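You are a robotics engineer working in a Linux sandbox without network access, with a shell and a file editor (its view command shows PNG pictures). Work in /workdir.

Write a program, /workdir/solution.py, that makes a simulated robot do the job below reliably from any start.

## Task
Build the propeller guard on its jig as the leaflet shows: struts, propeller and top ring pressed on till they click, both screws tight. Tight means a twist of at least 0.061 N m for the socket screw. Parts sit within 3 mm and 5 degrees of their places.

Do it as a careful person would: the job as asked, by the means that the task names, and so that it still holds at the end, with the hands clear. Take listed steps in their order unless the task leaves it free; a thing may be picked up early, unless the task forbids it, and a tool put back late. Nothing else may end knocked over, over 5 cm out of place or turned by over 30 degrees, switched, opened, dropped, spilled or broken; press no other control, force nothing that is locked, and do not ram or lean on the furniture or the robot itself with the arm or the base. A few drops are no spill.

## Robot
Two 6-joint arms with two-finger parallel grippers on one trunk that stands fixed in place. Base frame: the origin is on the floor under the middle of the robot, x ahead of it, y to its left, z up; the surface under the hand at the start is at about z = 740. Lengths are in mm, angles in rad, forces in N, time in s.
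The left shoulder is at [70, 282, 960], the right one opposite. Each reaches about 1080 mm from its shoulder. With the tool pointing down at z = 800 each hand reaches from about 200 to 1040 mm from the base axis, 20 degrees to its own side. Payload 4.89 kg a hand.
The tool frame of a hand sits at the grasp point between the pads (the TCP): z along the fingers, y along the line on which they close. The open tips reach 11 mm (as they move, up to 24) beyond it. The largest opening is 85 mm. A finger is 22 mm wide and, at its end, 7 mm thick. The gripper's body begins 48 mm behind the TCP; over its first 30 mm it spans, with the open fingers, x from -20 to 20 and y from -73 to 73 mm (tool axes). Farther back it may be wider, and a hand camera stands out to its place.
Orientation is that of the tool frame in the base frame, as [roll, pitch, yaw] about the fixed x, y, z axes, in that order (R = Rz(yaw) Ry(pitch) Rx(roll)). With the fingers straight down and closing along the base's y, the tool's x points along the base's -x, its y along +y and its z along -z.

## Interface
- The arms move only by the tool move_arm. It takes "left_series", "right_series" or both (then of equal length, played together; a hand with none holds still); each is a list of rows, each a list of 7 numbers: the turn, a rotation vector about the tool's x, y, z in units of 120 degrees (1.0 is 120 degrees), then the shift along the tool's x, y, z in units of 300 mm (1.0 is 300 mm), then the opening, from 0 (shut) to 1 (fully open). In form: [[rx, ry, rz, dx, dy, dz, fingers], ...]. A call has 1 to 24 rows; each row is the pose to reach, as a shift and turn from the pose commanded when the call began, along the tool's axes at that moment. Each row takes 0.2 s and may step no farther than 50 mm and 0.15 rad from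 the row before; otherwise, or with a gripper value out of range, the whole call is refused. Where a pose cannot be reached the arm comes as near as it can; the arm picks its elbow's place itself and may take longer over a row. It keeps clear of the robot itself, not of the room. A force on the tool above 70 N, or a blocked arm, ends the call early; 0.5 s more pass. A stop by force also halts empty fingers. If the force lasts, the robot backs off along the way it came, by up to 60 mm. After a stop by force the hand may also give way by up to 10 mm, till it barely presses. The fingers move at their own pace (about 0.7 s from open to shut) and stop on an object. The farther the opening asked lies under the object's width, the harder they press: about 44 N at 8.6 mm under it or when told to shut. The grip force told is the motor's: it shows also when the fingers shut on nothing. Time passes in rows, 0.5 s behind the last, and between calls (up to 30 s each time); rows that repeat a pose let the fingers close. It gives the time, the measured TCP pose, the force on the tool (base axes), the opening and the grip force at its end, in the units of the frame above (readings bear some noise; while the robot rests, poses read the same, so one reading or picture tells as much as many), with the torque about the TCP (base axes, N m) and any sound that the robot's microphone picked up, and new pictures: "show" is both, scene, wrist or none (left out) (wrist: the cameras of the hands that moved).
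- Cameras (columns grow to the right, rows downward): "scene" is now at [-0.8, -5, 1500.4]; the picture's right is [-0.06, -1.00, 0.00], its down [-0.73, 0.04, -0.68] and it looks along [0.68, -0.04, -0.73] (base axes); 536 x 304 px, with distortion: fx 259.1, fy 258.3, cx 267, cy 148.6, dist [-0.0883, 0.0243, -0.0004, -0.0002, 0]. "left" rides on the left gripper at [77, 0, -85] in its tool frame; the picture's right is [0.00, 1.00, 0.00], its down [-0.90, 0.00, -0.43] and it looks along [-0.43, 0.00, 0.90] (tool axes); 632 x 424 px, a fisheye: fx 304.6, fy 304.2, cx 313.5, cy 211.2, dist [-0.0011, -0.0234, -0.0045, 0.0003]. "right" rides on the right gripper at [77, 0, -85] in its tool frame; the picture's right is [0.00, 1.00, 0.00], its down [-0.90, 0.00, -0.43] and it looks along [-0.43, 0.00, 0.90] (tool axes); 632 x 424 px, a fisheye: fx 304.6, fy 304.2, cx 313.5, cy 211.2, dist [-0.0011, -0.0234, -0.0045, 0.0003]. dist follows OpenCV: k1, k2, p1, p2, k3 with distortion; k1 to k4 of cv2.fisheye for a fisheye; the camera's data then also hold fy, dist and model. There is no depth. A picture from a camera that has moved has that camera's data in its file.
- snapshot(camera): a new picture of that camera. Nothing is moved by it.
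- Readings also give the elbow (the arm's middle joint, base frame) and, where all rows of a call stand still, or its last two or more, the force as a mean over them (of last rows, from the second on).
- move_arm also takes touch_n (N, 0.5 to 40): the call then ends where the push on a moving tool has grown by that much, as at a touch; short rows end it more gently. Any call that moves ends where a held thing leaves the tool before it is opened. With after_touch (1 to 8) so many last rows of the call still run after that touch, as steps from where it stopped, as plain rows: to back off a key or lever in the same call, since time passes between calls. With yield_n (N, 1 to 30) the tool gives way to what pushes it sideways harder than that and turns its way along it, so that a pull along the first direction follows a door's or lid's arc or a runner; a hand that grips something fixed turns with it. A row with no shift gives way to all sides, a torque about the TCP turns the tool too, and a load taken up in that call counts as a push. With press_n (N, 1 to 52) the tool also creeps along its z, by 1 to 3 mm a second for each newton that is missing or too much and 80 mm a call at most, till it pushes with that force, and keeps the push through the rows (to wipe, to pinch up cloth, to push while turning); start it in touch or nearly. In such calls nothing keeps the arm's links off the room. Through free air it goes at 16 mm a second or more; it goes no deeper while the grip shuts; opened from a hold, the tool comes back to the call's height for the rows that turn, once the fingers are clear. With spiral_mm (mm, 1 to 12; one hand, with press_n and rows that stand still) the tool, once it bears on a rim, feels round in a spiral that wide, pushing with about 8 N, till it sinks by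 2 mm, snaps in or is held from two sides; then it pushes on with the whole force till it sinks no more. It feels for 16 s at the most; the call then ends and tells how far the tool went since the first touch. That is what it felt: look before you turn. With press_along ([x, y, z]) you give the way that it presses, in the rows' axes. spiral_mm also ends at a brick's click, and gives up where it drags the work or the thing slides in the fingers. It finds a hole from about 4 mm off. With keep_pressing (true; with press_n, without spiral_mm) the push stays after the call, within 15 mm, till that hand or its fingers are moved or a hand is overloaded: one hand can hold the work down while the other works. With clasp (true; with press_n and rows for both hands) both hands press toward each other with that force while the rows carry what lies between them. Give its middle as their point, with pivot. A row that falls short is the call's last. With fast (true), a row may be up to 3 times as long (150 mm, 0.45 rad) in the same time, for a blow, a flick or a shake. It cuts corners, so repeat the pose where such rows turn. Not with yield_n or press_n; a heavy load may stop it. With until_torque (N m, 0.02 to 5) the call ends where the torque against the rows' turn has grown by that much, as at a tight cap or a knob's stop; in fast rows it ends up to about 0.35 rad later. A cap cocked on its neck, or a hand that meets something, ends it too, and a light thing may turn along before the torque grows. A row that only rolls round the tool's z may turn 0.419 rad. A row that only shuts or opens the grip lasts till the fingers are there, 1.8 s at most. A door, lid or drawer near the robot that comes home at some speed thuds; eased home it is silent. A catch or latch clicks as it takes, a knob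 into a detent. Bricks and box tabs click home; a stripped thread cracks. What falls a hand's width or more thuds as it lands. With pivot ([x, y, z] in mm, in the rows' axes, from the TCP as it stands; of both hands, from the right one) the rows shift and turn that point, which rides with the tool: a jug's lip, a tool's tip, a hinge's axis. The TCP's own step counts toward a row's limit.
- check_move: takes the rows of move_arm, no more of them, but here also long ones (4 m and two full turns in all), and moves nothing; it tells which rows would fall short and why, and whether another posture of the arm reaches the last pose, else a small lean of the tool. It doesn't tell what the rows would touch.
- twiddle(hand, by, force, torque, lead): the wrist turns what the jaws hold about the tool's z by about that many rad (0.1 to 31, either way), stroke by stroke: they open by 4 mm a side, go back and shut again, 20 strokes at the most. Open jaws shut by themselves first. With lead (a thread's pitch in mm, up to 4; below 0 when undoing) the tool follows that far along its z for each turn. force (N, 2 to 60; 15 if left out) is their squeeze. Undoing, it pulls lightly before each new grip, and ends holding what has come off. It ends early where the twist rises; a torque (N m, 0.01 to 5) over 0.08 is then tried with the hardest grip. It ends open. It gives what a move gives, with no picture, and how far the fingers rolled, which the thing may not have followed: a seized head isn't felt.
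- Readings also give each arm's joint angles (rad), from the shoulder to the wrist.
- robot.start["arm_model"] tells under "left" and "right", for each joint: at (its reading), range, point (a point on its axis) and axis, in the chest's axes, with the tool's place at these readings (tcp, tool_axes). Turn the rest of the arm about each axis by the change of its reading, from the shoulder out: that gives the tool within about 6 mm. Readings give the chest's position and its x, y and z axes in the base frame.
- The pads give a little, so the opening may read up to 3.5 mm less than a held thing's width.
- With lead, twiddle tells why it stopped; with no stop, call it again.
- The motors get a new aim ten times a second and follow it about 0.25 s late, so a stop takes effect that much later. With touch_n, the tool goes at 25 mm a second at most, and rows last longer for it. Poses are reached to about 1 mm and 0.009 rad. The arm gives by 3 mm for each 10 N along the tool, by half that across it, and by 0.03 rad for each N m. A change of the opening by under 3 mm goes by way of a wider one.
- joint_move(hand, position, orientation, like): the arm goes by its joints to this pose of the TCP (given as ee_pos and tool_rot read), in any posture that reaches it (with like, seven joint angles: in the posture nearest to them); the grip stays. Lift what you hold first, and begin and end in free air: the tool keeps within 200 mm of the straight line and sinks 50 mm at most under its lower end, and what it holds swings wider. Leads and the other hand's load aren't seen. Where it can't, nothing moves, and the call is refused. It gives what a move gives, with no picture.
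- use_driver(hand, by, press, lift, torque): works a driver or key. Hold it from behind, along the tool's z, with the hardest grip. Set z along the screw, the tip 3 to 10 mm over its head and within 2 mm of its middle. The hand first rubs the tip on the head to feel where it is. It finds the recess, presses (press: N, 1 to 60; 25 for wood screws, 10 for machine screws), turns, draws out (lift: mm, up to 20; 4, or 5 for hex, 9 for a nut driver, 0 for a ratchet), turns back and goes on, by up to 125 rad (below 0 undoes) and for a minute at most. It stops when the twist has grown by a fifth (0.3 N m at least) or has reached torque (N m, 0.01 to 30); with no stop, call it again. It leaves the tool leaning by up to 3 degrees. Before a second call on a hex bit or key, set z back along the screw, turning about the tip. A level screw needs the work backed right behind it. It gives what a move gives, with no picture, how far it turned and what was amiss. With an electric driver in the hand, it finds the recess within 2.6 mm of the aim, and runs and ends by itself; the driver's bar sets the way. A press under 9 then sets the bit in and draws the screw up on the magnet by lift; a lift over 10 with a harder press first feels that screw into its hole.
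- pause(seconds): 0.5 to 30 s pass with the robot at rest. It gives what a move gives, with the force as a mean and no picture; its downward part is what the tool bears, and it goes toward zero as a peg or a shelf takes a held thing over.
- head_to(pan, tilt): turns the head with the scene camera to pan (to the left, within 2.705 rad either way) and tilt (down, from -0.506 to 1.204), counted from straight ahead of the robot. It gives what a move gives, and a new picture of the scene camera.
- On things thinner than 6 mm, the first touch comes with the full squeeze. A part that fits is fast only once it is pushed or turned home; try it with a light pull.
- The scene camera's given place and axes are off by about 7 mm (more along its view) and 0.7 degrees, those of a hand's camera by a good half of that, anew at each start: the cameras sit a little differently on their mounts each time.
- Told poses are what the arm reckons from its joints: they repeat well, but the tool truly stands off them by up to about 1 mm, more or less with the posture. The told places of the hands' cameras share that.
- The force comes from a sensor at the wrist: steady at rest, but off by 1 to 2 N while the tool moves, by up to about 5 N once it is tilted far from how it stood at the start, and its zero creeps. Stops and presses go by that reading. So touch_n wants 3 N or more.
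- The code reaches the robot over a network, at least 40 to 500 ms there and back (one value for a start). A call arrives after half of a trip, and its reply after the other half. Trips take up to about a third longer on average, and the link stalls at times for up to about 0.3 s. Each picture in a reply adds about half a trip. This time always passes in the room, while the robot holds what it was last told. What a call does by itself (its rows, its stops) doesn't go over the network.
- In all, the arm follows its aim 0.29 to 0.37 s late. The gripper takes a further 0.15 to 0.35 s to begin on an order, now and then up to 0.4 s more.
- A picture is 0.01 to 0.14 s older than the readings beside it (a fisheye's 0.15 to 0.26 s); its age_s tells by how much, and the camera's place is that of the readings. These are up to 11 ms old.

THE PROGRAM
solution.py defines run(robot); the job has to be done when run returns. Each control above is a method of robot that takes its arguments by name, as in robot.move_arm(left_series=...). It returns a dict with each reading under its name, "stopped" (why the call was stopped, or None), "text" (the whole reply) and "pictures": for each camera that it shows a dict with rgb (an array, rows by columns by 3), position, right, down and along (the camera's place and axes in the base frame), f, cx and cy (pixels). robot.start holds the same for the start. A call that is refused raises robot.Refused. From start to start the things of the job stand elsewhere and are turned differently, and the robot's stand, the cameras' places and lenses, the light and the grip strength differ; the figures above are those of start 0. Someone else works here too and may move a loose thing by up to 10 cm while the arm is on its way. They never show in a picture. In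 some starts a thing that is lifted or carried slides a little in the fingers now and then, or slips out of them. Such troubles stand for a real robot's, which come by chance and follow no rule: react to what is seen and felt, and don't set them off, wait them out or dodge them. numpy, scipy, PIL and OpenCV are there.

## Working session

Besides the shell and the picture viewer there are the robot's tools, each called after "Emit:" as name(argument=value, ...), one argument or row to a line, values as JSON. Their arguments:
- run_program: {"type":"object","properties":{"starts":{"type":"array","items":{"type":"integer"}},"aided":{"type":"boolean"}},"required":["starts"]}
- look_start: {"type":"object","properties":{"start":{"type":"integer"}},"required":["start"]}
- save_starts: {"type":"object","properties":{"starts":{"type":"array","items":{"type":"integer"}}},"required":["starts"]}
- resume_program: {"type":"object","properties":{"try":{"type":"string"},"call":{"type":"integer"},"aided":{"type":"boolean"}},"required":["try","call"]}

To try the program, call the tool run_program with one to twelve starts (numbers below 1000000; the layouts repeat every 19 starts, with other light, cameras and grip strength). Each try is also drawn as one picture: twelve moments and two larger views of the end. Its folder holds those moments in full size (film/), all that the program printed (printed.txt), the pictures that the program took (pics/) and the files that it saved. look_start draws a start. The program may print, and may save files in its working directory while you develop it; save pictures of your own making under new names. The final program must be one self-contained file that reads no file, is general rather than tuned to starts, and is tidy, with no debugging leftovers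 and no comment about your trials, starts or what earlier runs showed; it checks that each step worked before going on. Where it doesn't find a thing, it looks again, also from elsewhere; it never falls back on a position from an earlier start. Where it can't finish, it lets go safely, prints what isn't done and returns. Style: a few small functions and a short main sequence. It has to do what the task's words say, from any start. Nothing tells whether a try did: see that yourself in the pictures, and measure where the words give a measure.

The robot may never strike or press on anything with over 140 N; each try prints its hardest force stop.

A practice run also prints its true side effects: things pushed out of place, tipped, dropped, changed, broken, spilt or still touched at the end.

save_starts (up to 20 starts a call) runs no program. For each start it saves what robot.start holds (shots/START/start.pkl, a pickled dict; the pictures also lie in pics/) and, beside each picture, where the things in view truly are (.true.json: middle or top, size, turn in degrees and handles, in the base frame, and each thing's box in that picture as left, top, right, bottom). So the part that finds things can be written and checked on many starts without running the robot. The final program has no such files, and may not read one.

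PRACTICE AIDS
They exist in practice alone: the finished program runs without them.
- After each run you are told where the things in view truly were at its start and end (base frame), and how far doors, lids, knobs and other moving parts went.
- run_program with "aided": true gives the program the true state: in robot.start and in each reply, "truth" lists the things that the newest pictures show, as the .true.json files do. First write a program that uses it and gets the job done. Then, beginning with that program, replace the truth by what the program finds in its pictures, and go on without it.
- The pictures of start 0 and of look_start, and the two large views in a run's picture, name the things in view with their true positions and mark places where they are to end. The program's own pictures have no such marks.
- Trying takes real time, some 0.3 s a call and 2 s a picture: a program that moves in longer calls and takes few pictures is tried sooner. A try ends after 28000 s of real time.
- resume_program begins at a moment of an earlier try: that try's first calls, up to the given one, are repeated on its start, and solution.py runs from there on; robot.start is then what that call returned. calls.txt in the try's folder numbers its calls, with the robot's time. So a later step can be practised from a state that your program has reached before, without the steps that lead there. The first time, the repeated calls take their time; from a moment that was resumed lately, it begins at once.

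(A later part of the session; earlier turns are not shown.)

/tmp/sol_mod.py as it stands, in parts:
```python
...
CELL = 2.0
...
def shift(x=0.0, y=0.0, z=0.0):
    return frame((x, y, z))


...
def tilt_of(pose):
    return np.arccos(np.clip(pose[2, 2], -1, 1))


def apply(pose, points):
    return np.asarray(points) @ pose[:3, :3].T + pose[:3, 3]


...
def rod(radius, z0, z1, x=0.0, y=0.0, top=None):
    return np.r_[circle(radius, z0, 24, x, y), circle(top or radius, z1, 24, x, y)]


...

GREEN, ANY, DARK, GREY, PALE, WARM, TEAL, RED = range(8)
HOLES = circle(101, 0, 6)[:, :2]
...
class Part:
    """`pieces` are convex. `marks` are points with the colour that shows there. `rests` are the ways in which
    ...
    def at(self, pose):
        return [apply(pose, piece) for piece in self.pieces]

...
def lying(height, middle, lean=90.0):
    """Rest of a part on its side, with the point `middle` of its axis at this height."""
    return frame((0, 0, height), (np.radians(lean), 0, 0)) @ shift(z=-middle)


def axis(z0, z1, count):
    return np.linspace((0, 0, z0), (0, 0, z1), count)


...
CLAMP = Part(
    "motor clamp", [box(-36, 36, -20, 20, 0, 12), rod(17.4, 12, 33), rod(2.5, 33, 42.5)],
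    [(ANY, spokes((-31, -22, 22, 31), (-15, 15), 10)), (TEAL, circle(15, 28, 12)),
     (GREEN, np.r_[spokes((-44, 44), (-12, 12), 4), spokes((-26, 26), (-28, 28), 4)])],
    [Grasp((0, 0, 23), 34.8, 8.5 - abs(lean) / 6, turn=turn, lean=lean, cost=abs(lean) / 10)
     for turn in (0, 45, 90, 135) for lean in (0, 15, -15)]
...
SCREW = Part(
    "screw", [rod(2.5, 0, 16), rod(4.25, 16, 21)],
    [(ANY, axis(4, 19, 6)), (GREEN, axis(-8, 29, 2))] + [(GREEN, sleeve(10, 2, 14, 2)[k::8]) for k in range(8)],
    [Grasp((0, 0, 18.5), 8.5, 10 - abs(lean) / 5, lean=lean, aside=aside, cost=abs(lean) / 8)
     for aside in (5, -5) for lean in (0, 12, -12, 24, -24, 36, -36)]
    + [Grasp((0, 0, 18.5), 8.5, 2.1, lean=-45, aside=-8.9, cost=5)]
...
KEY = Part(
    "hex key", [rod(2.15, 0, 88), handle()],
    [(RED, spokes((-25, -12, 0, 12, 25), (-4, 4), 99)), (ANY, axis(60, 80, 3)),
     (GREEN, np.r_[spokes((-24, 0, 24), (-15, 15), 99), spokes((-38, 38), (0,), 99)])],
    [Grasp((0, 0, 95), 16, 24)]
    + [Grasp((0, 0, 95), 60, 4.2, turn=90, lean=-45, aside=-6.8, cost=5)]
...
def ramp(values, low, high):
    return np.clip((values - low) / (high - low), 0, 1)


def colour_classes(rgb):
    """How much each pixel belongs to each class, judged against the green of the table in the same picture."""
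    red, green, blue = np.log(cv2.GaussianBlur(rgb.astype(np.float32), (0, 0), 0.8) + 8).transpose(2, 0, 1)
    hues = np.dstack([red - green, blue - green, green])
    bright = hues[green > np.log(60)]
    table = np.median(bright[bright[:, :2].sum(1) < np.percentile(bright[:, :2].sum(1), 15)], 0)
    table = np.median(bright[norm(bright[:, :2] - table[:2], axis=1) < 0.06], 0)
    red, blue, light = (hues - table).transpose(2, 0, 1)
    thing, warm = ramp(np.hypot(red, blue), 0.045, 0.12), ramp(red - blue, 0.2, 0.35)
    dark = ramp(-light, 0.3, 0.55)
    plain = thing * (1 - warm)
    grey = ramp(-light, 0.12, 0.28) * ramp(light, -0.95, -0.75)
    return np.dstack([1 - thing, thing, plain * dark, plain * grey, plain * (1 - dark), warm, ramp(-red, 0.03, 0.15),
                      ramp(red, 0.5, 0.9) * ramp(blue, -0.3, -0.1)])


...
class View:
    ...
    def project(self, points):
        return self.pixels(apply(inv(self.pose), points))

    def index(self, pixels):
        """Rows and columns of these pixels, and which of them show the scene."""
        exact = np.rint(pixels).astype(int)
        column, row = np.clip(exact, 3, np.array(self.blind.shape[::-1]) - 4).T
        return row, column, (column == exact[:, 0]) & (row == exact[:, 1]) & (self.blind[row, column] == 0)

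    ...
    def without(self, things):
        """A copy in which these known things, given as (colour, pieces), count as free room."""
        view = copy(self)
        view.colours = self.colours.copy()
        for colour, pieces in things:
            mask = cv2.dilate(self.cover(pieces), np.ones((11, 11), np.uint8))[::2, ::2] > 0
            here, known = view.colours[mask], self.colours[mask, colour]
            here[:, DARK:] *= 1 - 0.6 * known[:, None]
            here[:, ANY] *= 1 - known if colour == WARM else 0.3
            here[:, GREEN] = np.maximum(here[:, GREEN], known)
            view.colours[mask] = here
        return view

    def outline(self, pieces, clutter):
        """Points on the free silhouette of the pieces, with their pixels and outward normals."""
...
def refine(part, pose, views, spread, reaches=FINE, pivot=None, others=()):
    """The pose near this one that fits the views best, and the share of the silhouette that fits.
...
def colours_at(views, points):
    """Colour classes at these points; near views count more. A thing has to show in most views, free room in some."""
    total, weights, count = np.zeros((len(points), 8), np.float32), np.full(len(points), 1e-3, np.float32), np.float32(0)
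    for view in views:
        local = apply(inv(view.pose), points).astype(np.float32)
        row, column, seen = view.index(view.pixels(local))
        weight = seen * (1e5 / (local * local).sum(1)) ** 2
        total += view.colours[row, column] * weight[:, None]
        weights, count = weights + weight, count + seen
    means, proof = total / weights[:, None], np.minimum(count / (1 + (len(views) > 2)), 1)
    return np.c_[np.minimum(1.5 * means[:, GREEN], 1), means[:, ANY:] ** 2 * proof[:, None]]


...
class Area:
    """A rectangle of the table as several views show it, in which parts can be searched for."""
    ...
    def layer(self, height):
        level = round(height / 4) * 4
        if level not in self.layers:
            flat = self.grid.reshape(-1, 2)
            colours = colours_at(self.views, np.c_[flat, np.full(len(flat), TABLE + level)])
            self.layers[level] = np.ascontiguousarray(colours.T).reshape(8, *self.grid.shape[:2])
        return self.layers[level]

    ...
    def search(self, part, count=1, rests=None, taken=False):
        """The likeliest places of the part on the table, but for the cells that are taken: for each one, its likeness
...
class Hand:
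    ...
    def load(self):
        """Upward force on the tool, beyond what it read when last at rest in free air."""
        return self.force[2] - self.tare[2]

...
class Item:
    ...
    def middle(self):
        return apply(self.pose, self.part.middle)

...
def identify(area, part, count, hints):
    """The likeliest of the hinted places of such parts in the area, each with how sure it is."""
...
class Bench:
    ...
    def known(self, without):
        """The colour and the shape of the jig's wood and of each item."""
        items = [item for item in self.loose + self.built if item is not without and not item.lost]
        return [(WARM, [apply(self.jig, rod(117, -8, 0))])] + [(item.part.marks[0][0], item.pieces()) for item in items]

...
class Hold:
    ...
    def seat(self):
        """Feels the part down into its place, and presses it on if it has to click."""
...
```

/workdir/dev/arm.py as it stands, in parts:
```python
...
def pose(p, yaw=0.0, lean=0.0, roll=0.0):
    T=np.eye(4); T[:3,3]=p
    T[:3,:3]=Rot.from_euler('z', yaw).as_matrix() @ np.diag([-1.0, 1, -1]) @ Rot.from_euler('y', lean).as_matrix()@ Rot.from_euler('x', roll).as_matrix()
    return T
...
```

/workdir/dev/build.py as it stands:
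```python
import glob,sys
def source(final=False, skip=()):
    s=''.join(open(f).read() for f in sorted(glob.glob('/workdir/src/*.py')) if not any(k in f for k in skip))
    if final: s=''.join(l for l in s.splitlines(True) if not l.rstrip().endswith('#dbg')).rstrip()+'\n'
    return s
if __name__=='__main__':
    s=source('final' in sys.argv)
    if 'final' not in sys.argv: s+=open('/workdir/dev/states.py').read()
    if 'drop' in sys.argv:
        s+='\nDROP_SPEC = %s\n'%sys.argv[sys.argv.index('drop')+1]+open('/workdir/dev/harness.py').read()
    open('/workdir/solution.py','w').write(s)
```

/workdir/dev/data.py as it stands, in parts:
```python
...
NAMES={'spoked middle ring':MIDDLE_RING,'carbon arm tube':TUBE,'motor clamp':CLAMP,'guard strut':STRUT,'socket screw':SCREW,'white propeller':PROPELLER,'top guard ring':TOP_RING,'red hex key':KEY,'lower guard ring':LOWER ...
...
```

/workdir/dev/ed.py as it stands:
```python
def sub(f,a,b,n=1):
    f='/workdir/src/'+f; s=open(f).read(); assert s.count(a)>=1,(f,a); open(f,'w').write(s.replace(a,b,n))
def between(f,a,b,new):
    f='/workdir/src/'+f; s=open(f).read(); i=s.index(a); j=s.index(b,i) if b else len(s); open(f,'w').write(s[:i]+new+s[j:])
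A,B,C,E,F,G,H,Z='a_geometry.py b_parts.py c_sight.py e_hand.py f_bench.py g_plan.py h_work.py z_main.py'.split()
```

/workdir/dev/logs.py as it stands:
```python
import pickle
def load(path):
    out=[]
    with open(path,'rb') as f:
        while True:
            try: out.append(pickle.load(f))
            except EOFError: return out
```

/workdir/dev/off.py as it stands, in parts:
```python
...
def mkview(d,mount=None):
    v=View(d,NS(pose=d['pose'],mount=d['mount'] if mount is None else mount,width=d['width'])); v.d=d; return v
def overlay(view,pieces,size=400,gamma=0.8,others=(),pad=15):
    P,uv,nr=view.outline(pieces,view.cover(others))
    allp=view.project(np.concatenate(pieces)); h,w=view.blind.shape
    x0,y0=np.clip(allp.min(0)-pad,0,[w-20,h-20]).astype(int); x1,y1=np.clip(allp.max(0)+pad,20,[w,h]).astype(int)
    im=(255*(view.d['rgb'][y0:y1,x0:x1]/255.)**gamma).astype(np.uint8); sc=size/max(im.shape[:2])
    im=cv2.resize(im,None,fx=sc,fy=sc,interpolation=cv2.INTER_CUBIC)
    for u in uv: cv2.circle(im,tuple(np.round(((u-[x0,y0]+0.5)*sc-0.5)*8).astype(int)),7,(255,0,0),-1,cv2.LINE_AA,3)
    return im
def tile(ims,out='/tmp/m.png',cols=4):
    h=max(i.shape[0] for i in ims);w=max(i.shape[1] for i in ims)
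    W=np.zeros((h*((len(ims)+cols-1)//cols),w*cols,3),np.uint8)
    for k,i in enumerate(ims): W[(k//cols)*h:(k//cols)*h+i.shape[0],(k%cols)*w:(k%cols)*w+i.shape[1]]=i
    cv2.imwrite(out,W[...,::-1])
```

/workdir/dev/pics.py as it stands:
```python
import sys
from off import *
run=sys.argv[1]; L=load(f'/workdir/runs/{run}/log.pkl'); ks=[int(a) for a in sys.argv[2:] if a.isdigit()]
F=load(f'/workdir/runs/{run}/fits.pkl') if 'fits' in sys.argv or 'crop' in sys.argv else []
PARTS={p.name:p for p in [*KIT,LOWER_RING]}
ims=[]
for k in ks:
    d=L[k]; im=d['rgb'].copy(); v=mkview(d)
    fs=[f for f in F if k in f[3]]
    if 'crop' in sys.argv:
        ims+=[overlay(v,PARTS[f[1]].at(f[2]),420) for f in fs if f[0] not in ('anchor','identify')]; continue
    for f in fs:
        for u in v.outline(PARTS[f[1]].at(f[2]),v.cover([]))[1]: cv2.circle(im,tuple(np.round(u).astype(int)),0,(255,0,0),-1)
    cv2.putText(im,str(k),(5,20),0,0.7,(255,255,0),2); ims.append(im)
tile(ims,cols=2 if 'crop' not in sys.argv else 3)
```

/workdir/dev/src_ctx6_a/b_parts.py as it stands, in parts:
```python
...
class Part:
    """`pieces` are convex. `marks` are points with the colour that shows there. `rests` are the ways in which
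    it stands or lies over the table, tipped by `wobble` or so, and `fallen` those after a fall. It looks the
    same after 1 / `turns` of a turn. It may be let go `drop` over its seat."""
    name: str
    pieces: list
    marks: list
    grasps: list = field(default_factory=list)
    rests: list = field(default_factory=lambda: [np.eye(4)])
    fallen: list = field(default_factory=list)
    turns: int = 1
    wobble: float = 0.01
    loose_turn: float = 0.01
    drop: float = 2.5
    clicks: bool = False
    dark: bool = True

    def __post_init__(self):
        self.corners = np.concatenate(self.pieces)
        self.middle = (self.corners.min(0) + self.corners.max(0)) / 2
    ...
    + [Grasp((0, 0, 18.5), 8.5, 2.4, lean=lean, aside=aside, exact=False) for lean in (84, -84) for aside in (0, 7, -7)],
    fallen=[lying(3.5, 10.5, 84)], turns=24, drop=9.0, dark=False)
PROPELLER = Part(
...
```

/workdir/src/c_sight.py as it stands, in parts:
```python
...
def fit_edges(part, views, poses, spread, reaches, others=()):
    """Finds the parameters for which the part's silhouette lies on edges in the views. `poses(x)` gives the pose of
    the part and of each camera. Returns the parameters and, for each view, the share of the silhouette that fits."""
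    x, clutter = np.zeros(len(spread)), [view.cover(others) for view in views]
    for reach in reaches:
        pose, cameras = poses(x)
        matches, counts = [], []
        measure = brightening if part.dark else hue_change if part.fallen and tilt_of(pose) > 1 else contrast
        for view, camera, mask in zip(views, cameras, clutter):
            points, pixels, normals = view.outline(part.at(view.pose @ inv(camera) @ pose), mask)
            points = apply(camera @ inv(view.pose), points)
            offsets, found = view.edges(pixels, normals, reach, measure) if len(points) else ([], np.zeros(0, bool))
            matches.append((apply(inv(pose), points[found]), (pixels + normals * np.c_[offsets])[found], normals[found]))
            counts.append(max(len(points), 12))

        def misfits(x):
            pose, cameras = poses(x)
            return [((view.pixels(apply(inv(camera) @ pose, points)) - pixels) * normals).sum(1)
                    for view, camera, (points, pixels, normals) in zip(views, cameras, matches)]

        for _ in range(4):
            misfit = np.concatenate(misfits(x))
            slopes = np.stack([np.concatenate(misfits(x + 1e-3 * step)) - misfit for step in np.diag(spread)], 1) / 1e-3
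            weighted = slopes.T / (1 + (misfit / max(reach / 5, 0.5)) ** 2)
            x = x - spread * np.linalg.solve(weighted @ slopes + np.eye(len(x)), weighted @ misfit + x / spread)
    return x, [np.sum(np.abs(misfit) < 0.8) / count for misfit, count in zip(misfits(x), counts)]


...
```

View /tmp/m.png

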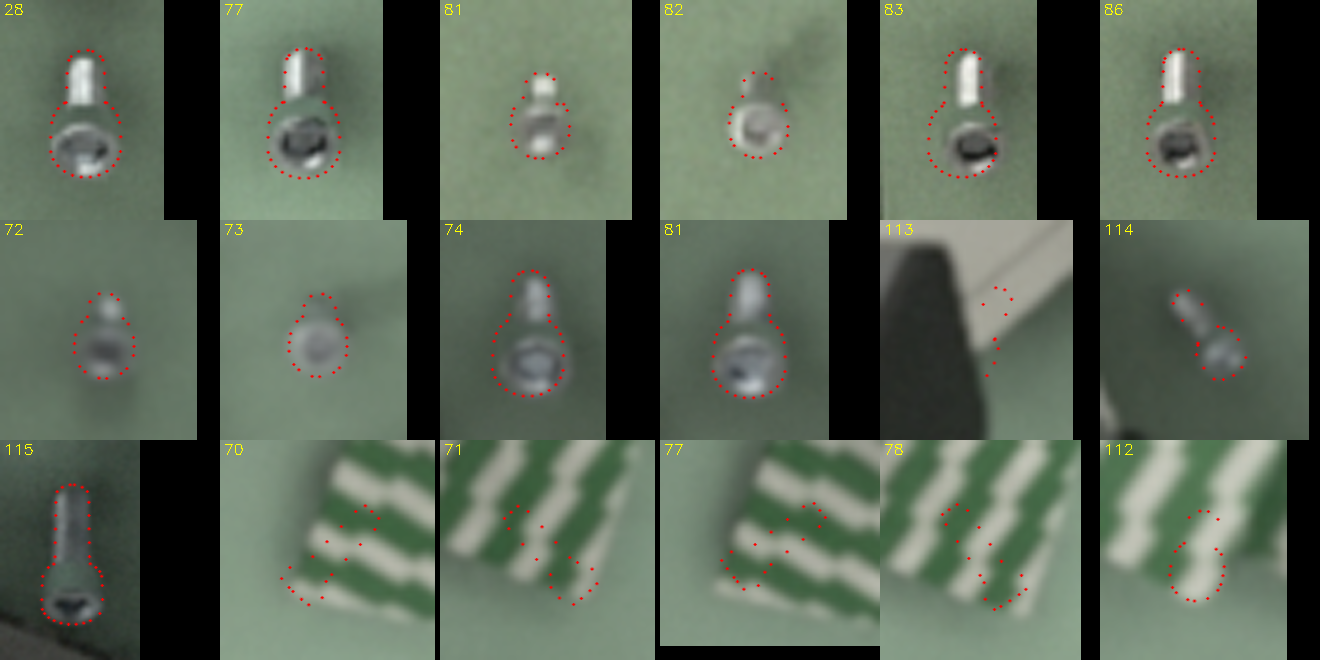

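```bash
cd /workdir/dev; cat > /tmp/x.py <<'E'
from off import *
import sol_mod as S
TOP=Part("top",[rod(3.9,20.8,21)],[],dark=False)
ims=[]
for run in ('033_start46','033_start55','029_start24','029_start25','028_start21','028_start23'):
    L=load(f'/workdir/runs/{run}/log.pkl'); F=load(f'/workdir/runs/{run}/fits.pkl')
    for f in F:
        if f[0]=='take' and f[1]=='screw':
            v=mkview(L[f[3][0]]); p0=shift(*-f[4][1])@f[2]
            out=[]
            for meas in (contrast,hue_change):
                S.contrast,keep=meas,S.contrast
                p,sh=refine(TOP,p0,[v],(1,1,0.3,0.004,0.004,0.02)); S.contrast=keep; out.append(((p-p0)[:2,3].round(1),round(sh,2)))
            T=min((t for t in v.d['truth'] if 'screw' in t['name']),key=lambda t:norm(p0[:2,3]-t['centre'][:2]),default=None)
            print(run,f[3],'old',f[4][1][:2].round(1),round(f[4][0],2),'top',*out,'true',T and (T['centre'][:2]-p0[:2,3]).round(1))
            ims.append(overlay(v,TOP.at(p),200,pad=8))
tile(ims,cols=6)
E
python - < /tmp/x.py
```

```text
033_start46 [28] old [-0.8 -0.4] 0.49 top (array([-0.3, -0.6]), np.float64(0.92)) (array([-0.4, -0.5]), np.float64(0.96)) true [ 0.2 -0. ]
033_start46 [77] old [0.1 0.6] 0.54 top (array([-0.4,  0.7]), np.float64(0.58)) (array([-0.3,  0.7]), np.float64(0.83)) true [1.  0.8]
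033_start46 [83] old [-0. -1.] 0.2 top (array([ 0.5, -0.6]), np.float64(0.57)) (array([0.1, 0.6]), np.float64(0.87)) true [ 0.2 -0.2]
033_start46 [86] old [0.5 0.4] 0.43 top (array([0.1, 0.6]), np.float64(0.35)) (array([-0. ,  0.3]), np.float64(0.91)) true [ 0.1 -0.8]
033_start55 [74] old [-0.2 -0.4] 0.21 top (array([-0.9,  0.3]), np.float64(0.62)) (array([-0.6,  0.3]), np.float64(0.71)) true [-0.5  0.2]
033_start55 [81] old [-0.7  0.4] 0.39 top (array([-0.7,  0.1]), np.float64(0.83)) (array([-0.7,  0.3]), np.float64(0.74)) true [-0.6  0.2]
033_start55 [115] old [-0.9 -0.3] 0.73 top (array([-0.9, -0.3]), np.float64(0.9)) (array([-0.9, -0.3]), np.float64(0.62)) true [-1.  -0.6]
029_start24 [85] old [ 0.5 -0.4] 0.48 top (array([0.7, 0. ]), np.float64(0.88)) (array([0.7, 0.1]), np.float64(0.96)) true [ 0.9 -0.1]
029_start24 [91] old [-0.1  0. ] 0.65 top (array([-1.9, -0.4]), np.float64(0.59)) (array([0.2, 0.2]), np.float64(0.82)) true [-0.3  0.3]
029_start25 [28] old [0.2 0.1] 0.48 top (array([-0.2, -0. ]), np.float64(0.7)) (array([-0.1, -0. ]), np.float64(0.87)) true [0.2 0.5]
029_start25 [90] old [0.4 0.3] 0.52 top (array([ 1.2, -0. ]), np.float64(0.3)) (array([-0.1,  0.5]), np.float64(1.0)) true [-1.6  0.6]
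029_start25 [96] old [0.  0.9] 0.38 top (array([-0. , -0.5]), np.float64(0.48)) (array([-0.5,  0.5]), np.float64(1.0)) true [-1.5 -0.5]
028_start21 [28] old [-0.7  0.6] 0.45 top (array([-0.8,  0.7]), np.float64(0.65)) (array([-0.6,  0.6]), np.float64(0.96)) true [-0.9  0.5]
028_start21 [85] old [0.3 0.6] 0.67 top (array([0.5, 0.7]), np.float64(0.35)) (array([-0.2,  0.6]), np.float64(1.0)) true [-0.3  0.4]
028_start21 [91] old [-0.1  0.3] 0.45 top (array([-1.7,  0.5]), np.float64(0.5)) (array([-0.1,  0.3]), np.float64(0.82)) true [-0.3  0.6]
028_start23 [85] old [0.4 0.7] 0.33 top (array([0.1, 0.1]), np.float64(0.65)) (array([0.1, 0.2]), np.float64(0.7)) true [ 0.5 -0.6]
028_start23 [91] old [-1.5  0.5] 0.44 top (array([-1.1, -0.2]), np.float64(0.3)) (array([0.1, 0.4]), np.float64(0.78)) true [ 0.5 -0.1]
```

View /tmp/m.png

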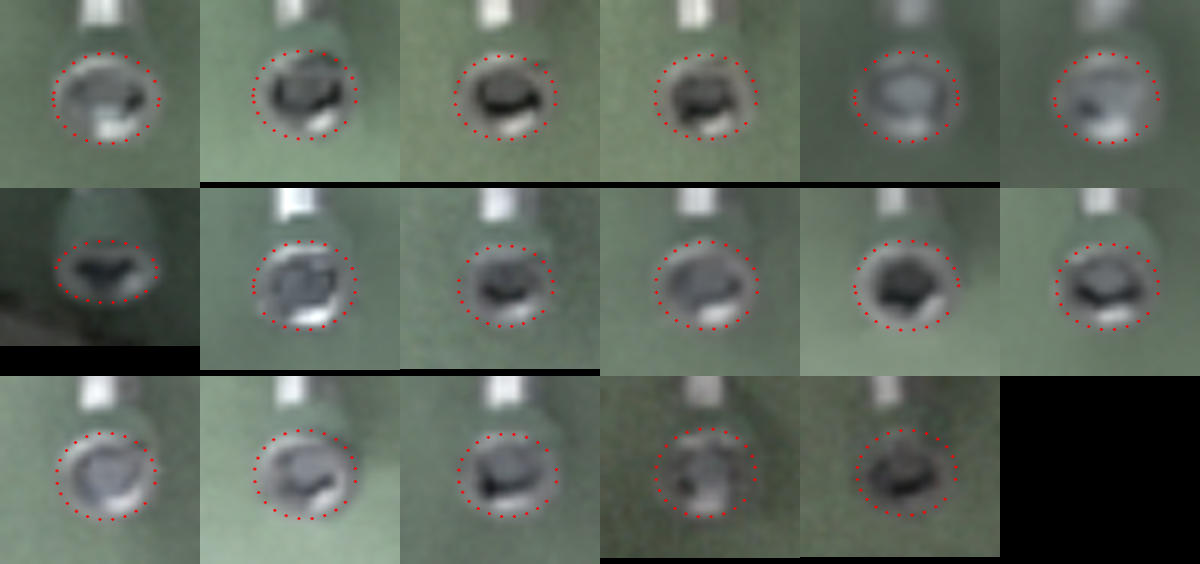

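```bash
cd /workdir/dev; cat data.py t6.py | head -80; ls ../runs | tr '\n' ' '
```

```text
from off import *
import glob,time
NAMES={'spoked middle ring':MIDDLE_RING,'carbon arm tube':TUBE,'motor clamp':CLAMP,'guard strut':STRUT,'socket screw':SCREW,'white propeller':PROPELLER,'top guard ring':TOP_RING,'red hex key':KEY,'lower guard ring':LOWER_RING}
def dataset(path):
    L=load(path); tr={}
    for d in L:
        for t in d['truth']:
            if t['name'] in NAMES: tr[(t['name'],tuple(t['centre']))]=t
    mounts={d['side']:d['mount'] for d in L}
    views=[mkview(d,mounts[d['side']]) for d in L]
    jig=[t['centre'] for t in tr.values() if 'lower' in t['name']][0]
    return views,np.array(jig[:2]),list(tr.values())
SETS=[p for p in sorted(glob.glob('/workdir/runs/02[01]_*/log.pkl')) if 'start31' not in p]
def err(part,pose,truth):
    c=apply(pose,part.middle)
    return min([norm(c-t['centre']) for t in truth if NAMES[t['name']] is part] or [999])
from data import *
import sol_mod as S, os
os.chdir('/tmp')
def mkbench(views,c):
    b=Bench.__new__(Bench); b.hands=[]
    for n in ('left','right'):
        h=Hand.__new__(Hand); h.name=n; h.side=1 if n=='left' else -1; h.shoulder=np.array([60.,420*h.side,960]); h.parked=True; b.hands.append(h)
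    b.jig=shift(*c,748.5); b.built=[Item(LOWER_RING,b.jig)]; b.loose=[]; A=b.area(views); b.map_heights(A); b.take_stock(A); return b
if __name__=='__main__':
  for p in SETS+['/workdir/runs/025_start22/log.pkl']:
    views,c,truth=dataset(p); views=views[:26]; t=time.time(); b=mkbench(views,c)
    print(p[-20:-8],'t%.0f'%(time.time()-t),'errs',[int(err(i.part,i.pose,truth)) for i in b.loose]); out=[]; t=time.time()
    for item in [item for item in b.loose if item.part is not KEY and norm(item.middle() - b.jig[:3, 3]) < 260]:
        earlier = list(takewhile(lambda step: step[0] is not item.part, STEPS))
        now = Planner(b, item).aside(); later = Planner(b, item, [Item(part, b.jig @ place) for part, place in earlier]).aside()
        out.append('%s %s/%s'%(item.part.name[:5],now and round(now.cost,1),later and round(later.cost,1)))
    print('  ',' | '.join(out),'t%.0f'%(time.time()-t))
002_start0 003_start0 004_start0 005_start0 006_start0 007_start0 008_start0 009_start0 010_start0 011_start0 012_start0 013_start0 014_start0 015_start0 016_start0 018_start16 019_start0 019_start1 019_start11 019_start12 019_start15 019_start17 019_start18 019_start2 019_start3 019_start5 019_start7 019_start8 020_start20 021_start19 021_start21 021_start24 021_start27 021_start31 021_start34 021_start36 022_start20 023_start20 024_start21 025_start21 025_start22 025_start23 026_start21 026_start22 026_start23 027_start21 027_start22 028_start21 028_start23 029_start24 029_start25 029_start38 030_start21 031_start26 032_start1008 032_start1015 033_start46 033_start55 
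```

```bash
cd /workdir/dev; cat > t18.py <<'E'
"""sureness of true screws and ghosts in the survey"""
from data import *
import sol_mod as S, os
os.chdir('/tmp'); S.note=lambda *a:None; S.log_fit=lambda *a:None
for p in ['/workdir/runs/%s/log.pkl'%r for r in '021_start19 020_start20 021_start21 025_start22 028_start23 021_start24 029_start25 031_start26 021_start27 021_start34 021_start36 033_start46 033_start55 029_start38'.split()]:
    L=load(p)[:26]; mounts={d['side']:d['mount'] for d in L}; views=[mkview(d,mounts[d['side']]) for d in L]
    truth=[t for d in L for t in d['truth']]; c=np.array([t['centre'] for t in truth if 'lower' in t['name']][0][:2])
    A=Area(views,c-(290,620),c+(340,620),CELL); hints=list(A.search(SCREW,9))
    out=[]
    for s,i in identify(A,SCREW,9,hints):
        e=min([norm(i.middle()-t['centre']) for t in truth if 'screw' in t['name']]); sc=min(hints,key=lambda h:norm(h[1][0][:2,3]-i.middle()[:2]))[0]
        out.append(('*%.2f(%.2f e%.1f)'%(s,sc,e)) if e<6 else '%.2f(%.2f @%d,%d)'%(s,sc,*(i.middle()[:2]-c)))
    print(p[-19:-8],*out[:5])
E
python t18.py
```

```text
021_start19 *0.46(0.91 e1.0) *0.43(0.88 e1.8) 0.18(0.69 @-138,394) 0.14(0.61 @-139,331) 0.14(0.54 @217,-353)
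020_start20 *0.55(0.92 e0.8) *0.43(0.91 e1.4) 0.21(0.65 @219,-349) 0.15(0.57 @277,-377) 0.13(0.54 @311,-330)
021_start21 *0.43(0.89 e0.6) *0.41(0.93 e0.7) 0.22(0.71 @-138,399) 0.17(0.58 @259,-350) 0.15(0.59 @219,-356)
025_start22 *0.42(0.94 e1.3) *0.40(0.91 e0.7) 0.14(0.54 @219,-354) 0.10(0.53 @318,-332) 0.09(0.48 @281,-332)
028_start23 *0.42(0.93 e0.7) *0.41(0.91 e1.4) 0.12(0.48 @219,-351) 0.08(0.46 @325,-388) 0.03(0.46 @193,-214)
021_start24 *0.44(0.96 e1.9) *0.40(0.80 e1.3) 0.14(0.54 @217,-351) 0.10(0.54 @-139,335) 0.10(0.49 @321,-374)
029_start25 *0.51(0.94 e1.7) *0.46(0.89 e0.6) 0.14(0.55 @225,-348) 0.10(0.52 @271,-336) 0.06(0.49 @131,-216)
031_start26 *0.45(0.92 e0.6) *0.39(0.89 e0.6) 0.12(0.51 @219,-351) 0.11(0.48 @311,-328) 0.11(0.52 @271,-335)
021_start27 *0.47(0.92 e1.0) *0.37(0.93 e0.6) 0.12(0.59 @220,-355) 0.10(0.63 @-140,396) 0.10(0.53 @329,-391)
021_start34 *0.46(0.93 e0.6) *0.39(0.91 e0.7) 0.18(0.71 @-139,396) 0.14(0.65 @-139,330) 0.13(0.53 @220,-356)
021_start36 *0.54(0.90 e1.1) 0.15(0.55 @219,-350) 0.14(0.71 @-141,396) 0.14(0.61 @-140,335) 0.12(0.47 @326,-392)
033_start46 *0.56(0.93 e0.5) *0.48(0.96 e1.1) 0.13(0.55 @218,-352) 0.12(0.49 @251,-342) 0.11(0.49 @276,-335)
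033_start55 *0.49(0.94 e0.9) 0.17(0.58 @220,-354) *0.13(0.50 e0.9) 0.12(0.48 @253,-341) 0.10(0.50 @317,-325)
029_start38 *0.49(0.90 e0.9) *0.46(0.93 e0.5) 0.14(0.50 @298,-332) 0.13(0.51 @253,-346) 0.13(0.50 @219,-355)
```

```bash
cd /workdir/dev; cat > /tmp/x.py <<'E'
from ed import *
sub(B,'''    same after 1 / `turns` of a turn. It may be let go `drop` over its seat."""''','''    same after 1 / `turns` of a turn. It may be let go `drop` over its seat. Of a part that mirrors the table, only
    the `face` shows while it stands."""''')
sub(B,'''    turns: int = 1
''','''    face: list = None
    turns: int = 1
''')
sub(B,'fallen=[lying(3.5, 10.5, 84)], turns=24','fallen=[lying(3.5, 10.5, 84)], face=[rod(3.9, 20.8, 21)], turns=24')
sub(C,'''        measure = brightening if part.dark else hue_change if part.fallen and tilt_of(pose) > 1 else contrast
''','''        measure = brightening if part.dark else hue_change if part.face or part.fallen and tilt_of(pose) > 1 else contrast
        pieces = part.face if part.face and tilt_of(pose) < 0.3 else part.pieces
''')
sub(C,'''view.outline(part.at(view.pose @ inv(camera) @ pose), mask)''','''view.outline([apply(view.pose @ inv(camera) @ pose, p) for p in pieces], mask)''')
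E
python - < /tmp/x.py; python t18.py
```

```text
021_start19 *0.66(0.91 e0.9) *0.62(0.88 e1.9) 0.12(0.54 @213,-353) 0.10(0.61 @-139,331) 0.10(0.69 @-139,396)
020_start20 *0.71(0.92 e0.6) *0.43(0.91 e0.6) 0.16(0.65 @214,-355) 0.11(0.57 @280,-333) 0.11(0.61 @-138,394)
021_start21 *0.65(0.89 e0.6) *0.54(0.93 e0.9) 0.18(0.71 @-139,399) 0.16(0.65 @-138,335) 0.11(0.58 @261,-352)
025_start22 *0.69(0.91 e1.1) *0.48(0.94 e0.9) 0.11(0.54 @214,-357) 0.09(0.53 @324,-333) 0.08(0.48 @280,-334)
028_start23 *0.70(0.91 e1.3) *0.64(0.93 e0.8) 0.10(0.48 @220,-352) 0.07(0.46 @323,-384) 0.03(0.45 @136,-216)
021_start24 *0.68(0.96 e1.7) *0.36(0.80 e1.1) 0.13(0.54 @214,-353) 0.10(0.48 @-74,-195) 0.08(0.63 @-138,393)
029_start25 *0.67(0.94 e1.1) *0.65(0.89 e0.5) 0.10(0.52 @273,-334) 0.09(0.55 @226,-348) 0.05(0.49 @132,-217)
031_start26 *0.62(0.89 e0.5) *0.60(0.92 e0.9) 0.10(0.52 @272,-335) 0.10(0.51 @219,-353) 0.09(0.48 @248,-343)
021_start27 *0.64(0.93 e1.0) *0.64(0.92 e0.7) 0.09(0.59 @215,-355) 0.07(0.55 @-139,333) 0.07(0.63 @-139,398)
021_start34 *0.54(0.93 e1.1) *0.52(0.91 e1.0) 0.22(0.71 @-140,393) 0.11(0.65 @-140,330) 0.10(0.53 @214,-354)
021_start36 *0.61(0.90 e1.3) 0.17(0.71 @-140,396) 0.12(0.55 @213,-354) 0.08(0.52 @-140,268) 0.08(0.61 @-142,336)
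033_start46 *0.79(0.93 e0.5) *0.74(0.96 e0.7) 0.11(0.55 @218,-353) 0.10(0.49 @247,-342) 0.09(0.49 @279,-334)
033_start55 *0.65(0.94 e0.9) 0.14(0.58 @220,-354) *0.10(0.50 e0.7) 0.09(0.48 @249,-342) 0.06(0.50 @318,-332)
029_start38 *0.68(0.90 e1.2) *0.67(0.93 e0.5) 0.11(0.50 @219,-354) 0.09(0.50 @298,-332) 0.09(0.51 @249,-350)
```

```bash
cd /workdir/dev; cat > /tmp/x.py <<'E'
from data import *
ims=[]
for run,spots in (('021_start34',[(219,-352),(-139,396)]),('033_start55',[(219,-352),(270,197)]),('021_start36',[(270,197)])):
    L=load(f'/workdir/runs/{run}/log.pkl')[:26]; mounts={d['side']:d['mount'] for d in L}; views=[mkview(d,mounts[d['side']]) for d in L]
    c=np.array([t['centre'] for d in L for t in d['truth'] if 'lower' in t['name']][0][:2])
    for s in spots:
        p=np.r_[c+s,750][None]; vs=sorted((v for v in views if v.index(v.project(p))[2][0]),key=lambda v:norm(v.pose[:3,3]-p))[:2]
        for v in vs:
            x,y=v.project(p)[0].astype(int); sl=np.s_[max(y-30,0):y+30,max(x-30,0):x+30]
            a=v.d['rgb'][sl]; b=(255*v.colours[sl][...,[ANY,GREEN,TEAL]]).astype(np.uint8)
            ims+=[cv2.resize(i,(200,200),interpolation=cv2.INTER_NEAREST) for i in (a,b)]
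tile(ims,cols=6)
E
python - < /tmp/x.py
```

```text
(no output)
```

View /tmp/m.png

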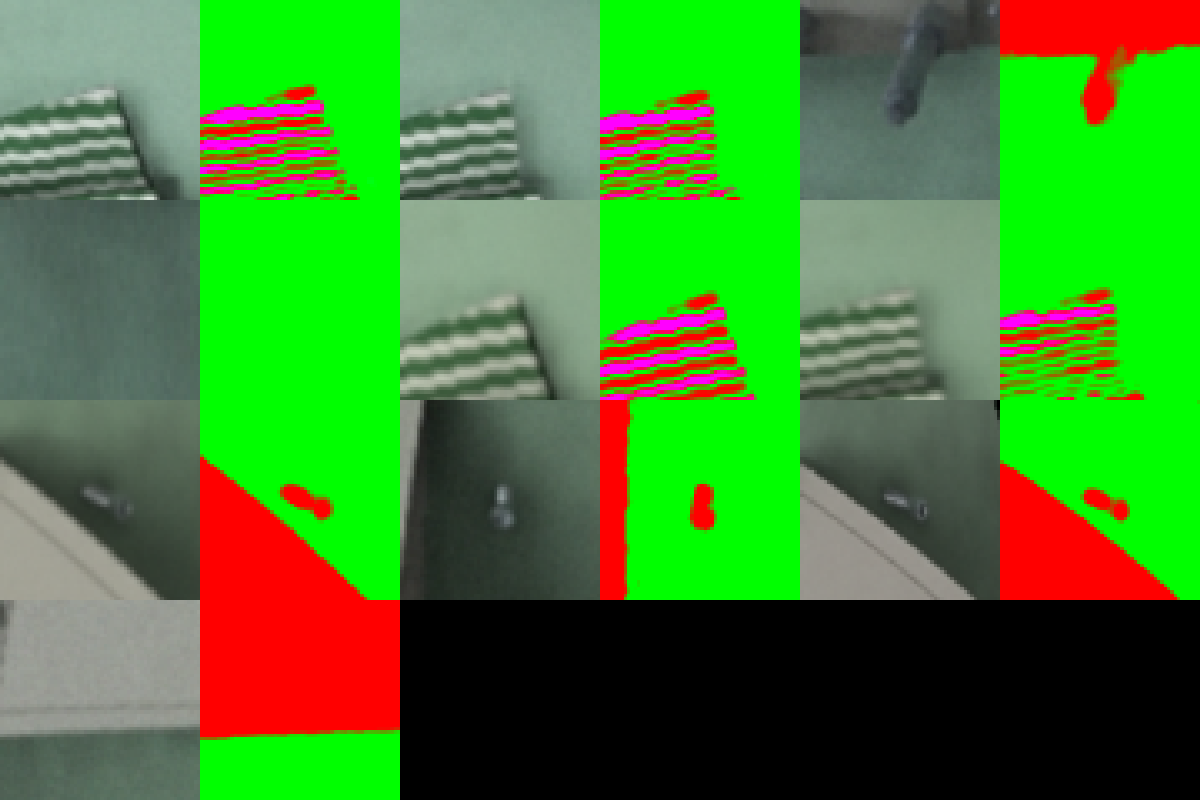

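```bash
cd /workdir/dev; cat > t19.py <<'E'
"""sureness of true parts and best ghost in the survey"""
from data import *
import sol_mod as S, os
os.chdir('/tmp'); S.note=lambda *a:None; S.log_fit=lambda *a:None
for p in ['/workdir/runs/%s/log.pkl'%r for r in '021_start19 020_start20 021_start21 025_start22 021_start24 021_start34 021_start36 033_start46 033_start55'.split()]:
    L=load(p)[:26]; mounts={d['side']:d['mount'] for d in L}; views=[mkview(d,mounts[d['side']]) for d in L]
    truth=[t for d in L for t in d['truth']]; c=np.array([t['centre'] for t in truth if 'lower' in t['name']][0][:2])
    A=Area(views,c-(290,620),c+(340,620),CELL); row=[]
    for part in (SCREW,CLAMP,KEY):
        out=[]
        for s,i in identify(A,part,5,list(A.search(part,7 if part is SCREW else 3)))[:4 if part is SCREW else 2]:
            e=min([norm(i.middle()-t['centre']) for t in truth if NAMES.get(t['name']) is part]+[99])
            out.append('*%.2f'%s if e<6 else '%.2f(%d,%d)'%(s,*(i.middle()[:2]-c)))
        row.append(' '.join(out))
    print(p[-19:-8],' | '.join(row))
E
python t19.py; cat > /tmp/x.py <<'E'
from ed import *
sub(C,'''    plain = thing * (1 - warm)
''','''    plain, teal = thing * (1 - warm), ramp(-red, 0.03, 0.15)
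    metal = plain * (1 - cv2.dilate(cv2.blur(teal, (3, 3)), np.ones((9, 9))))
''')
sub(C,'''[1 - thing, thing, plain * dark, plain * grey, plain * (1 - dark), warm, ramp(-red, 0.03, 0.15),''','''[1 - thing, metal, plain * dark, plain * grey, plain * (1 - dark), warm, teal,''')
E
python - < /tmp/x.py; python t19.py
```

```text
021_start19 *0.66 *0.62 0.10(-139,331) 0.10(-139,396) | *0.33 0.03(-152,-203) | *0.42 0.05(117,-146)
020_start20 *0.71 *0.43 0.16(214,-355) 0.11(280,-333) | *0.30 0.05(-156,-129) | *0.55 0.10(127,-194)
021_start21 *0.65 *0.54 0.18(-139,399) 0.16(-138,335) | *0.25 0.04(-36,-169) | *0.40 0.09(135,-194)
025_start22 *0.69 *0.48 0.11(214,-357) 0.09(324,-333) | *0.44 0.03(-145,-143) | *0.49 0.07(133,-196)
021_start24 *0.68 *0.36 0.13(214,-353) 0.08(-138,393) | *0.42 0.06(-169,-121) | *0.45 0.05(129,-196)
021_start34 *0.54 *0.52 0.22(-140,393) 0.11(-140,330) | *0.42 0.04(-170,-188) | *0.28 0.04(117,-148)
021_start36 *0.61 0.17(-140,396) 0.12(213,-354) 0.08(-140,268) | *0.32 0.06(-151,-176) | *0.39
033_start46 *0.79 *0.74 0.11(218,-353) 0.10(247,-342) | *0.48 0.06(-210,-236) | *0.47 0.10(141,-192)
033_start55 *0.65 0.14(220,-354) *0.10 0.09(249,-342) | *0.36 0.05(-150,-176) | *0.43 0.13(121,-194)
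021_start19 *0.66 *0.62 0.10(-139,331) 0.10(-139,396) | *0.26 0.03(-174,-189) | 0.04(113,-155) 0.03(115,-132)
020_start20 *0.71 *0.43 0.11(-138,394) 0.08(-139,334) | *0.20 0.03(-184,-110) | *0.14 0.06(120,-149)
021_start21 *0.65 *0.54 0.18(-139,399) 0.16(-138,335) | *0.20 0.03(-36,-169) | 0.06(115,-155) 0.04(119,-133)
025_start22 *0.69 *0.48 0.01(324,-187) 0.01(317,390) | *0.31 0.02(-146,-141) | *0.14 0.03(106,-150)
021_start24 *0.68 *0.36 0.10(-74,-195) 0.08(-138,393) | *0.31 0.04(-170,-123) | *0.11 0.05(106,-141)
021_start34 *0.54 *0.52 0.22(-140,393) 0.11(-140,330) | *0.31 0.03(-157,-211) | *0.09 0.06(105,-145)
021_start36 *0.61 0.17(-140,396) 0.08(-140,268) 0.08(-142,336) | *0.21 0.03(-179,-154) | 0.14(118,-153) 0.09(119,-185)
033_start46 *0.79 *0.74 0.03(-194,299) 0.02(-202,250) | *0.34 0.03(-228,-240) | *0.12 0.04(119,-141)
033_start55 *0.65 *0.10 0.05(29,-310) 0.05(323,-390) | *0.24 0.03(-150,-176) | 0.13(120,-160) 0.10(120,-187)
```

```bash
cd /workdir/dev; cat > /tmp/x.py <<'E'
from ed import *
sub(C,'''[1 - thing, metal, plain * dark, plain * grey, plain * (1 - dark), warm, teal,
                      ramp(red, 0.5, 0.9) * ramp(blue, -0.3, -0.1)])''','''[1 - thing, thing, plain * dark, plain * grey, plain * (1 - dark), metal, warm, teal,
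                      ramp(red, 0.5, 0.9) * ramp(blue, -0.3, -0.1)])''')
sub(B,'GREEN, ANY, DARK, GREY, PALE, WARM, TEAL, RED = range(8)','GREEN, ANY, DARK, GREY, PALE, METAL, WARM, TEAL, RED = range(9)')
sub(B,'[(ANY, axis(4, 19, 6)),','[(METAL, axis(4, 19, 6)),')
sub(C,'np.zeros((len(points), 8), np.float32)','np.zeros((len(points), RED + 1), np.float32)')
sub(C,'reshape(8, *self.grid.shape[:2])','reshape(-1, *self.grid.shape[:2])')
E
python - < /tmp/x.py; python t19.py | cut -c1-75; python t8.py 031_start26 113 123 149 143 169
```

```text
021_start19 *0.66 *0.62 0.10(-139,331) 0.10(-139,396) | *0.33 0.03(-152,-20
020_start20 *0.71 *0.43 0.11(-138,394) 0.08(-139,334) | *0.30 0.05(-156,-12
021_start21 *0.65 *0.54 0.18(-139,399) 0.16(-138,335) | *0.25 0.04(-36,-169
025_start22 *0.69 *0.48 0.01(324,-187) 0.01(317,390) | *0.44 0.03(-145,-143
021_start24 *0.68 *0.36 0.10(-74,-195) 0.08(-138,393) | *0.42 0.06(-169,-12
021_start34 *0.54 *0.52 0.22(-140,393) 0.11(-140,330) | *0.42 0.04(-170,-18
021_start36 *0.61 0.17(-140,396) 0.08(-140,268) 0.08(-142,336) | *0.32 0.06
033_start46 *0.79 *0.74 0.03(-194,299) 0.02(-202,250) | *0.48 0.06(-210,-23
033_start55 *0.65 *0.10 0.05(29,-310) 0.05(323,-390) | *0.36 0.05(-150,-176
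== 113 screw [ 730. -277.  896.] 130
   spot screw [ 764.58 -221.98  743.64] 84.01 0.53 4
   true ([765.0, -222.0, 743.0], 83) t 5.2
   aside None
== 123 screw [ 793. -256.  744.] 130
   spot screw [ 763.04 -224.17  743.67] 84.0 0.39 4
   true ([765.0, -222.0, 743.0], 83) t 4.7
   aside None
== 143 screw [ 663. -100.  759.] 130
   spot screw [ 559.01 -102.53  841.91] 14.83 0.43 4
   true ([692.0, -101.0, 815.0], 0) t 3.8
   aside None
== 149 screw [ 765. -223.  744.] 20
   spot screw [ 764.46 -221.86  743.67] 83.98 0.38 2
   true ([765.0, -222.0, 743.0], 83) t 0.6
   aside None
== 169 screw [ 663. -100.  759.] 130
   spot screw [ 612.49 -187.68  856.37] 174.75 0.44 4
   true ([692.0, -101.0, 815.0], 0) t 4.4
   aside None
```

```bash
cd /workdir/dev; cat > /tmp/x.py <<'E'
from ed import *
sub(C,'''[1 - thing, thing, plain * dark, plain * grey, plain * (1 - dark), metal, warm, teal,''','''[1 - thing, thing, metal, plain * dark, plain * grey, plain * (1 - dark), warm, teal,''')
sub(B,'GREEN, ANY, DARK, GREY, PALE, METAL, WARM,','GREEN, ANY, METAL, DARK, GREY, PALE, WARM,')
sub(C,'''            here, known = view.colours[mask], self.colours[mask, colour]
            here[:, DARK:] *= 1 - 0.6 * known[:, None]
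            here[:, ANY] *= 1 - known if colour == WARM else 0.3
            here[:, GREEN] = np.maximum(here[:, GREEN], known)
''','''            here, known = view.colours[mask], self.colours[mask, colour, None]
            here[:, DARK:] *= 1 - 0.6 * known
            here[:, ANY:DARK] *= 1 - known if colour == WARM else 0.3
            here[:, GREEN] = np.maximum(here[:, GREEN], known[:, 0])
''')
E
python - < /tmp/x.py; python t8.py 031_start26 113 123 149 143 169; python pics.py 031_start26 139 140 141 142
```

```text
== 113 screw [ 730. -277.  896.] 130
   spot screw [ 764.23 -222.14  743.61] 83.98 0.42 4
   true ([765.0, -222.0, 743.0], 83) t 5.0
   aside None
== 123 screw [ 793. -256.  744.] 130
   spot screw [ 763.78 -222.87  743.65] 84.02 0.42 4
   true ([765.0, -222.0, 743.0], 83) t 4.8
   aside None
== 143 screw [ 663. -100.  759.] 130
   spot screw [ 701.12 -144.22  750.43] 0.02 0.39 4
   true ([692.0, -101.0, 815.0], 0) t 4.9
   aside None
== 149 screw [ 765. -223.  744.] 20
   spot screw [ 764.46 -221.86  743.67] 83.98 0.38 2
   true ([765.0, -222.0, 743.0], 83) t 0.6
   aside None
== 169 screw [ 663. -100.  759.] 130
   spot screw [ 701.49 -144.43  750.47] 0.02 0.36 4
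   true ([692.0, -101.0, 815.0], 0) t 3.3
   aside None
```

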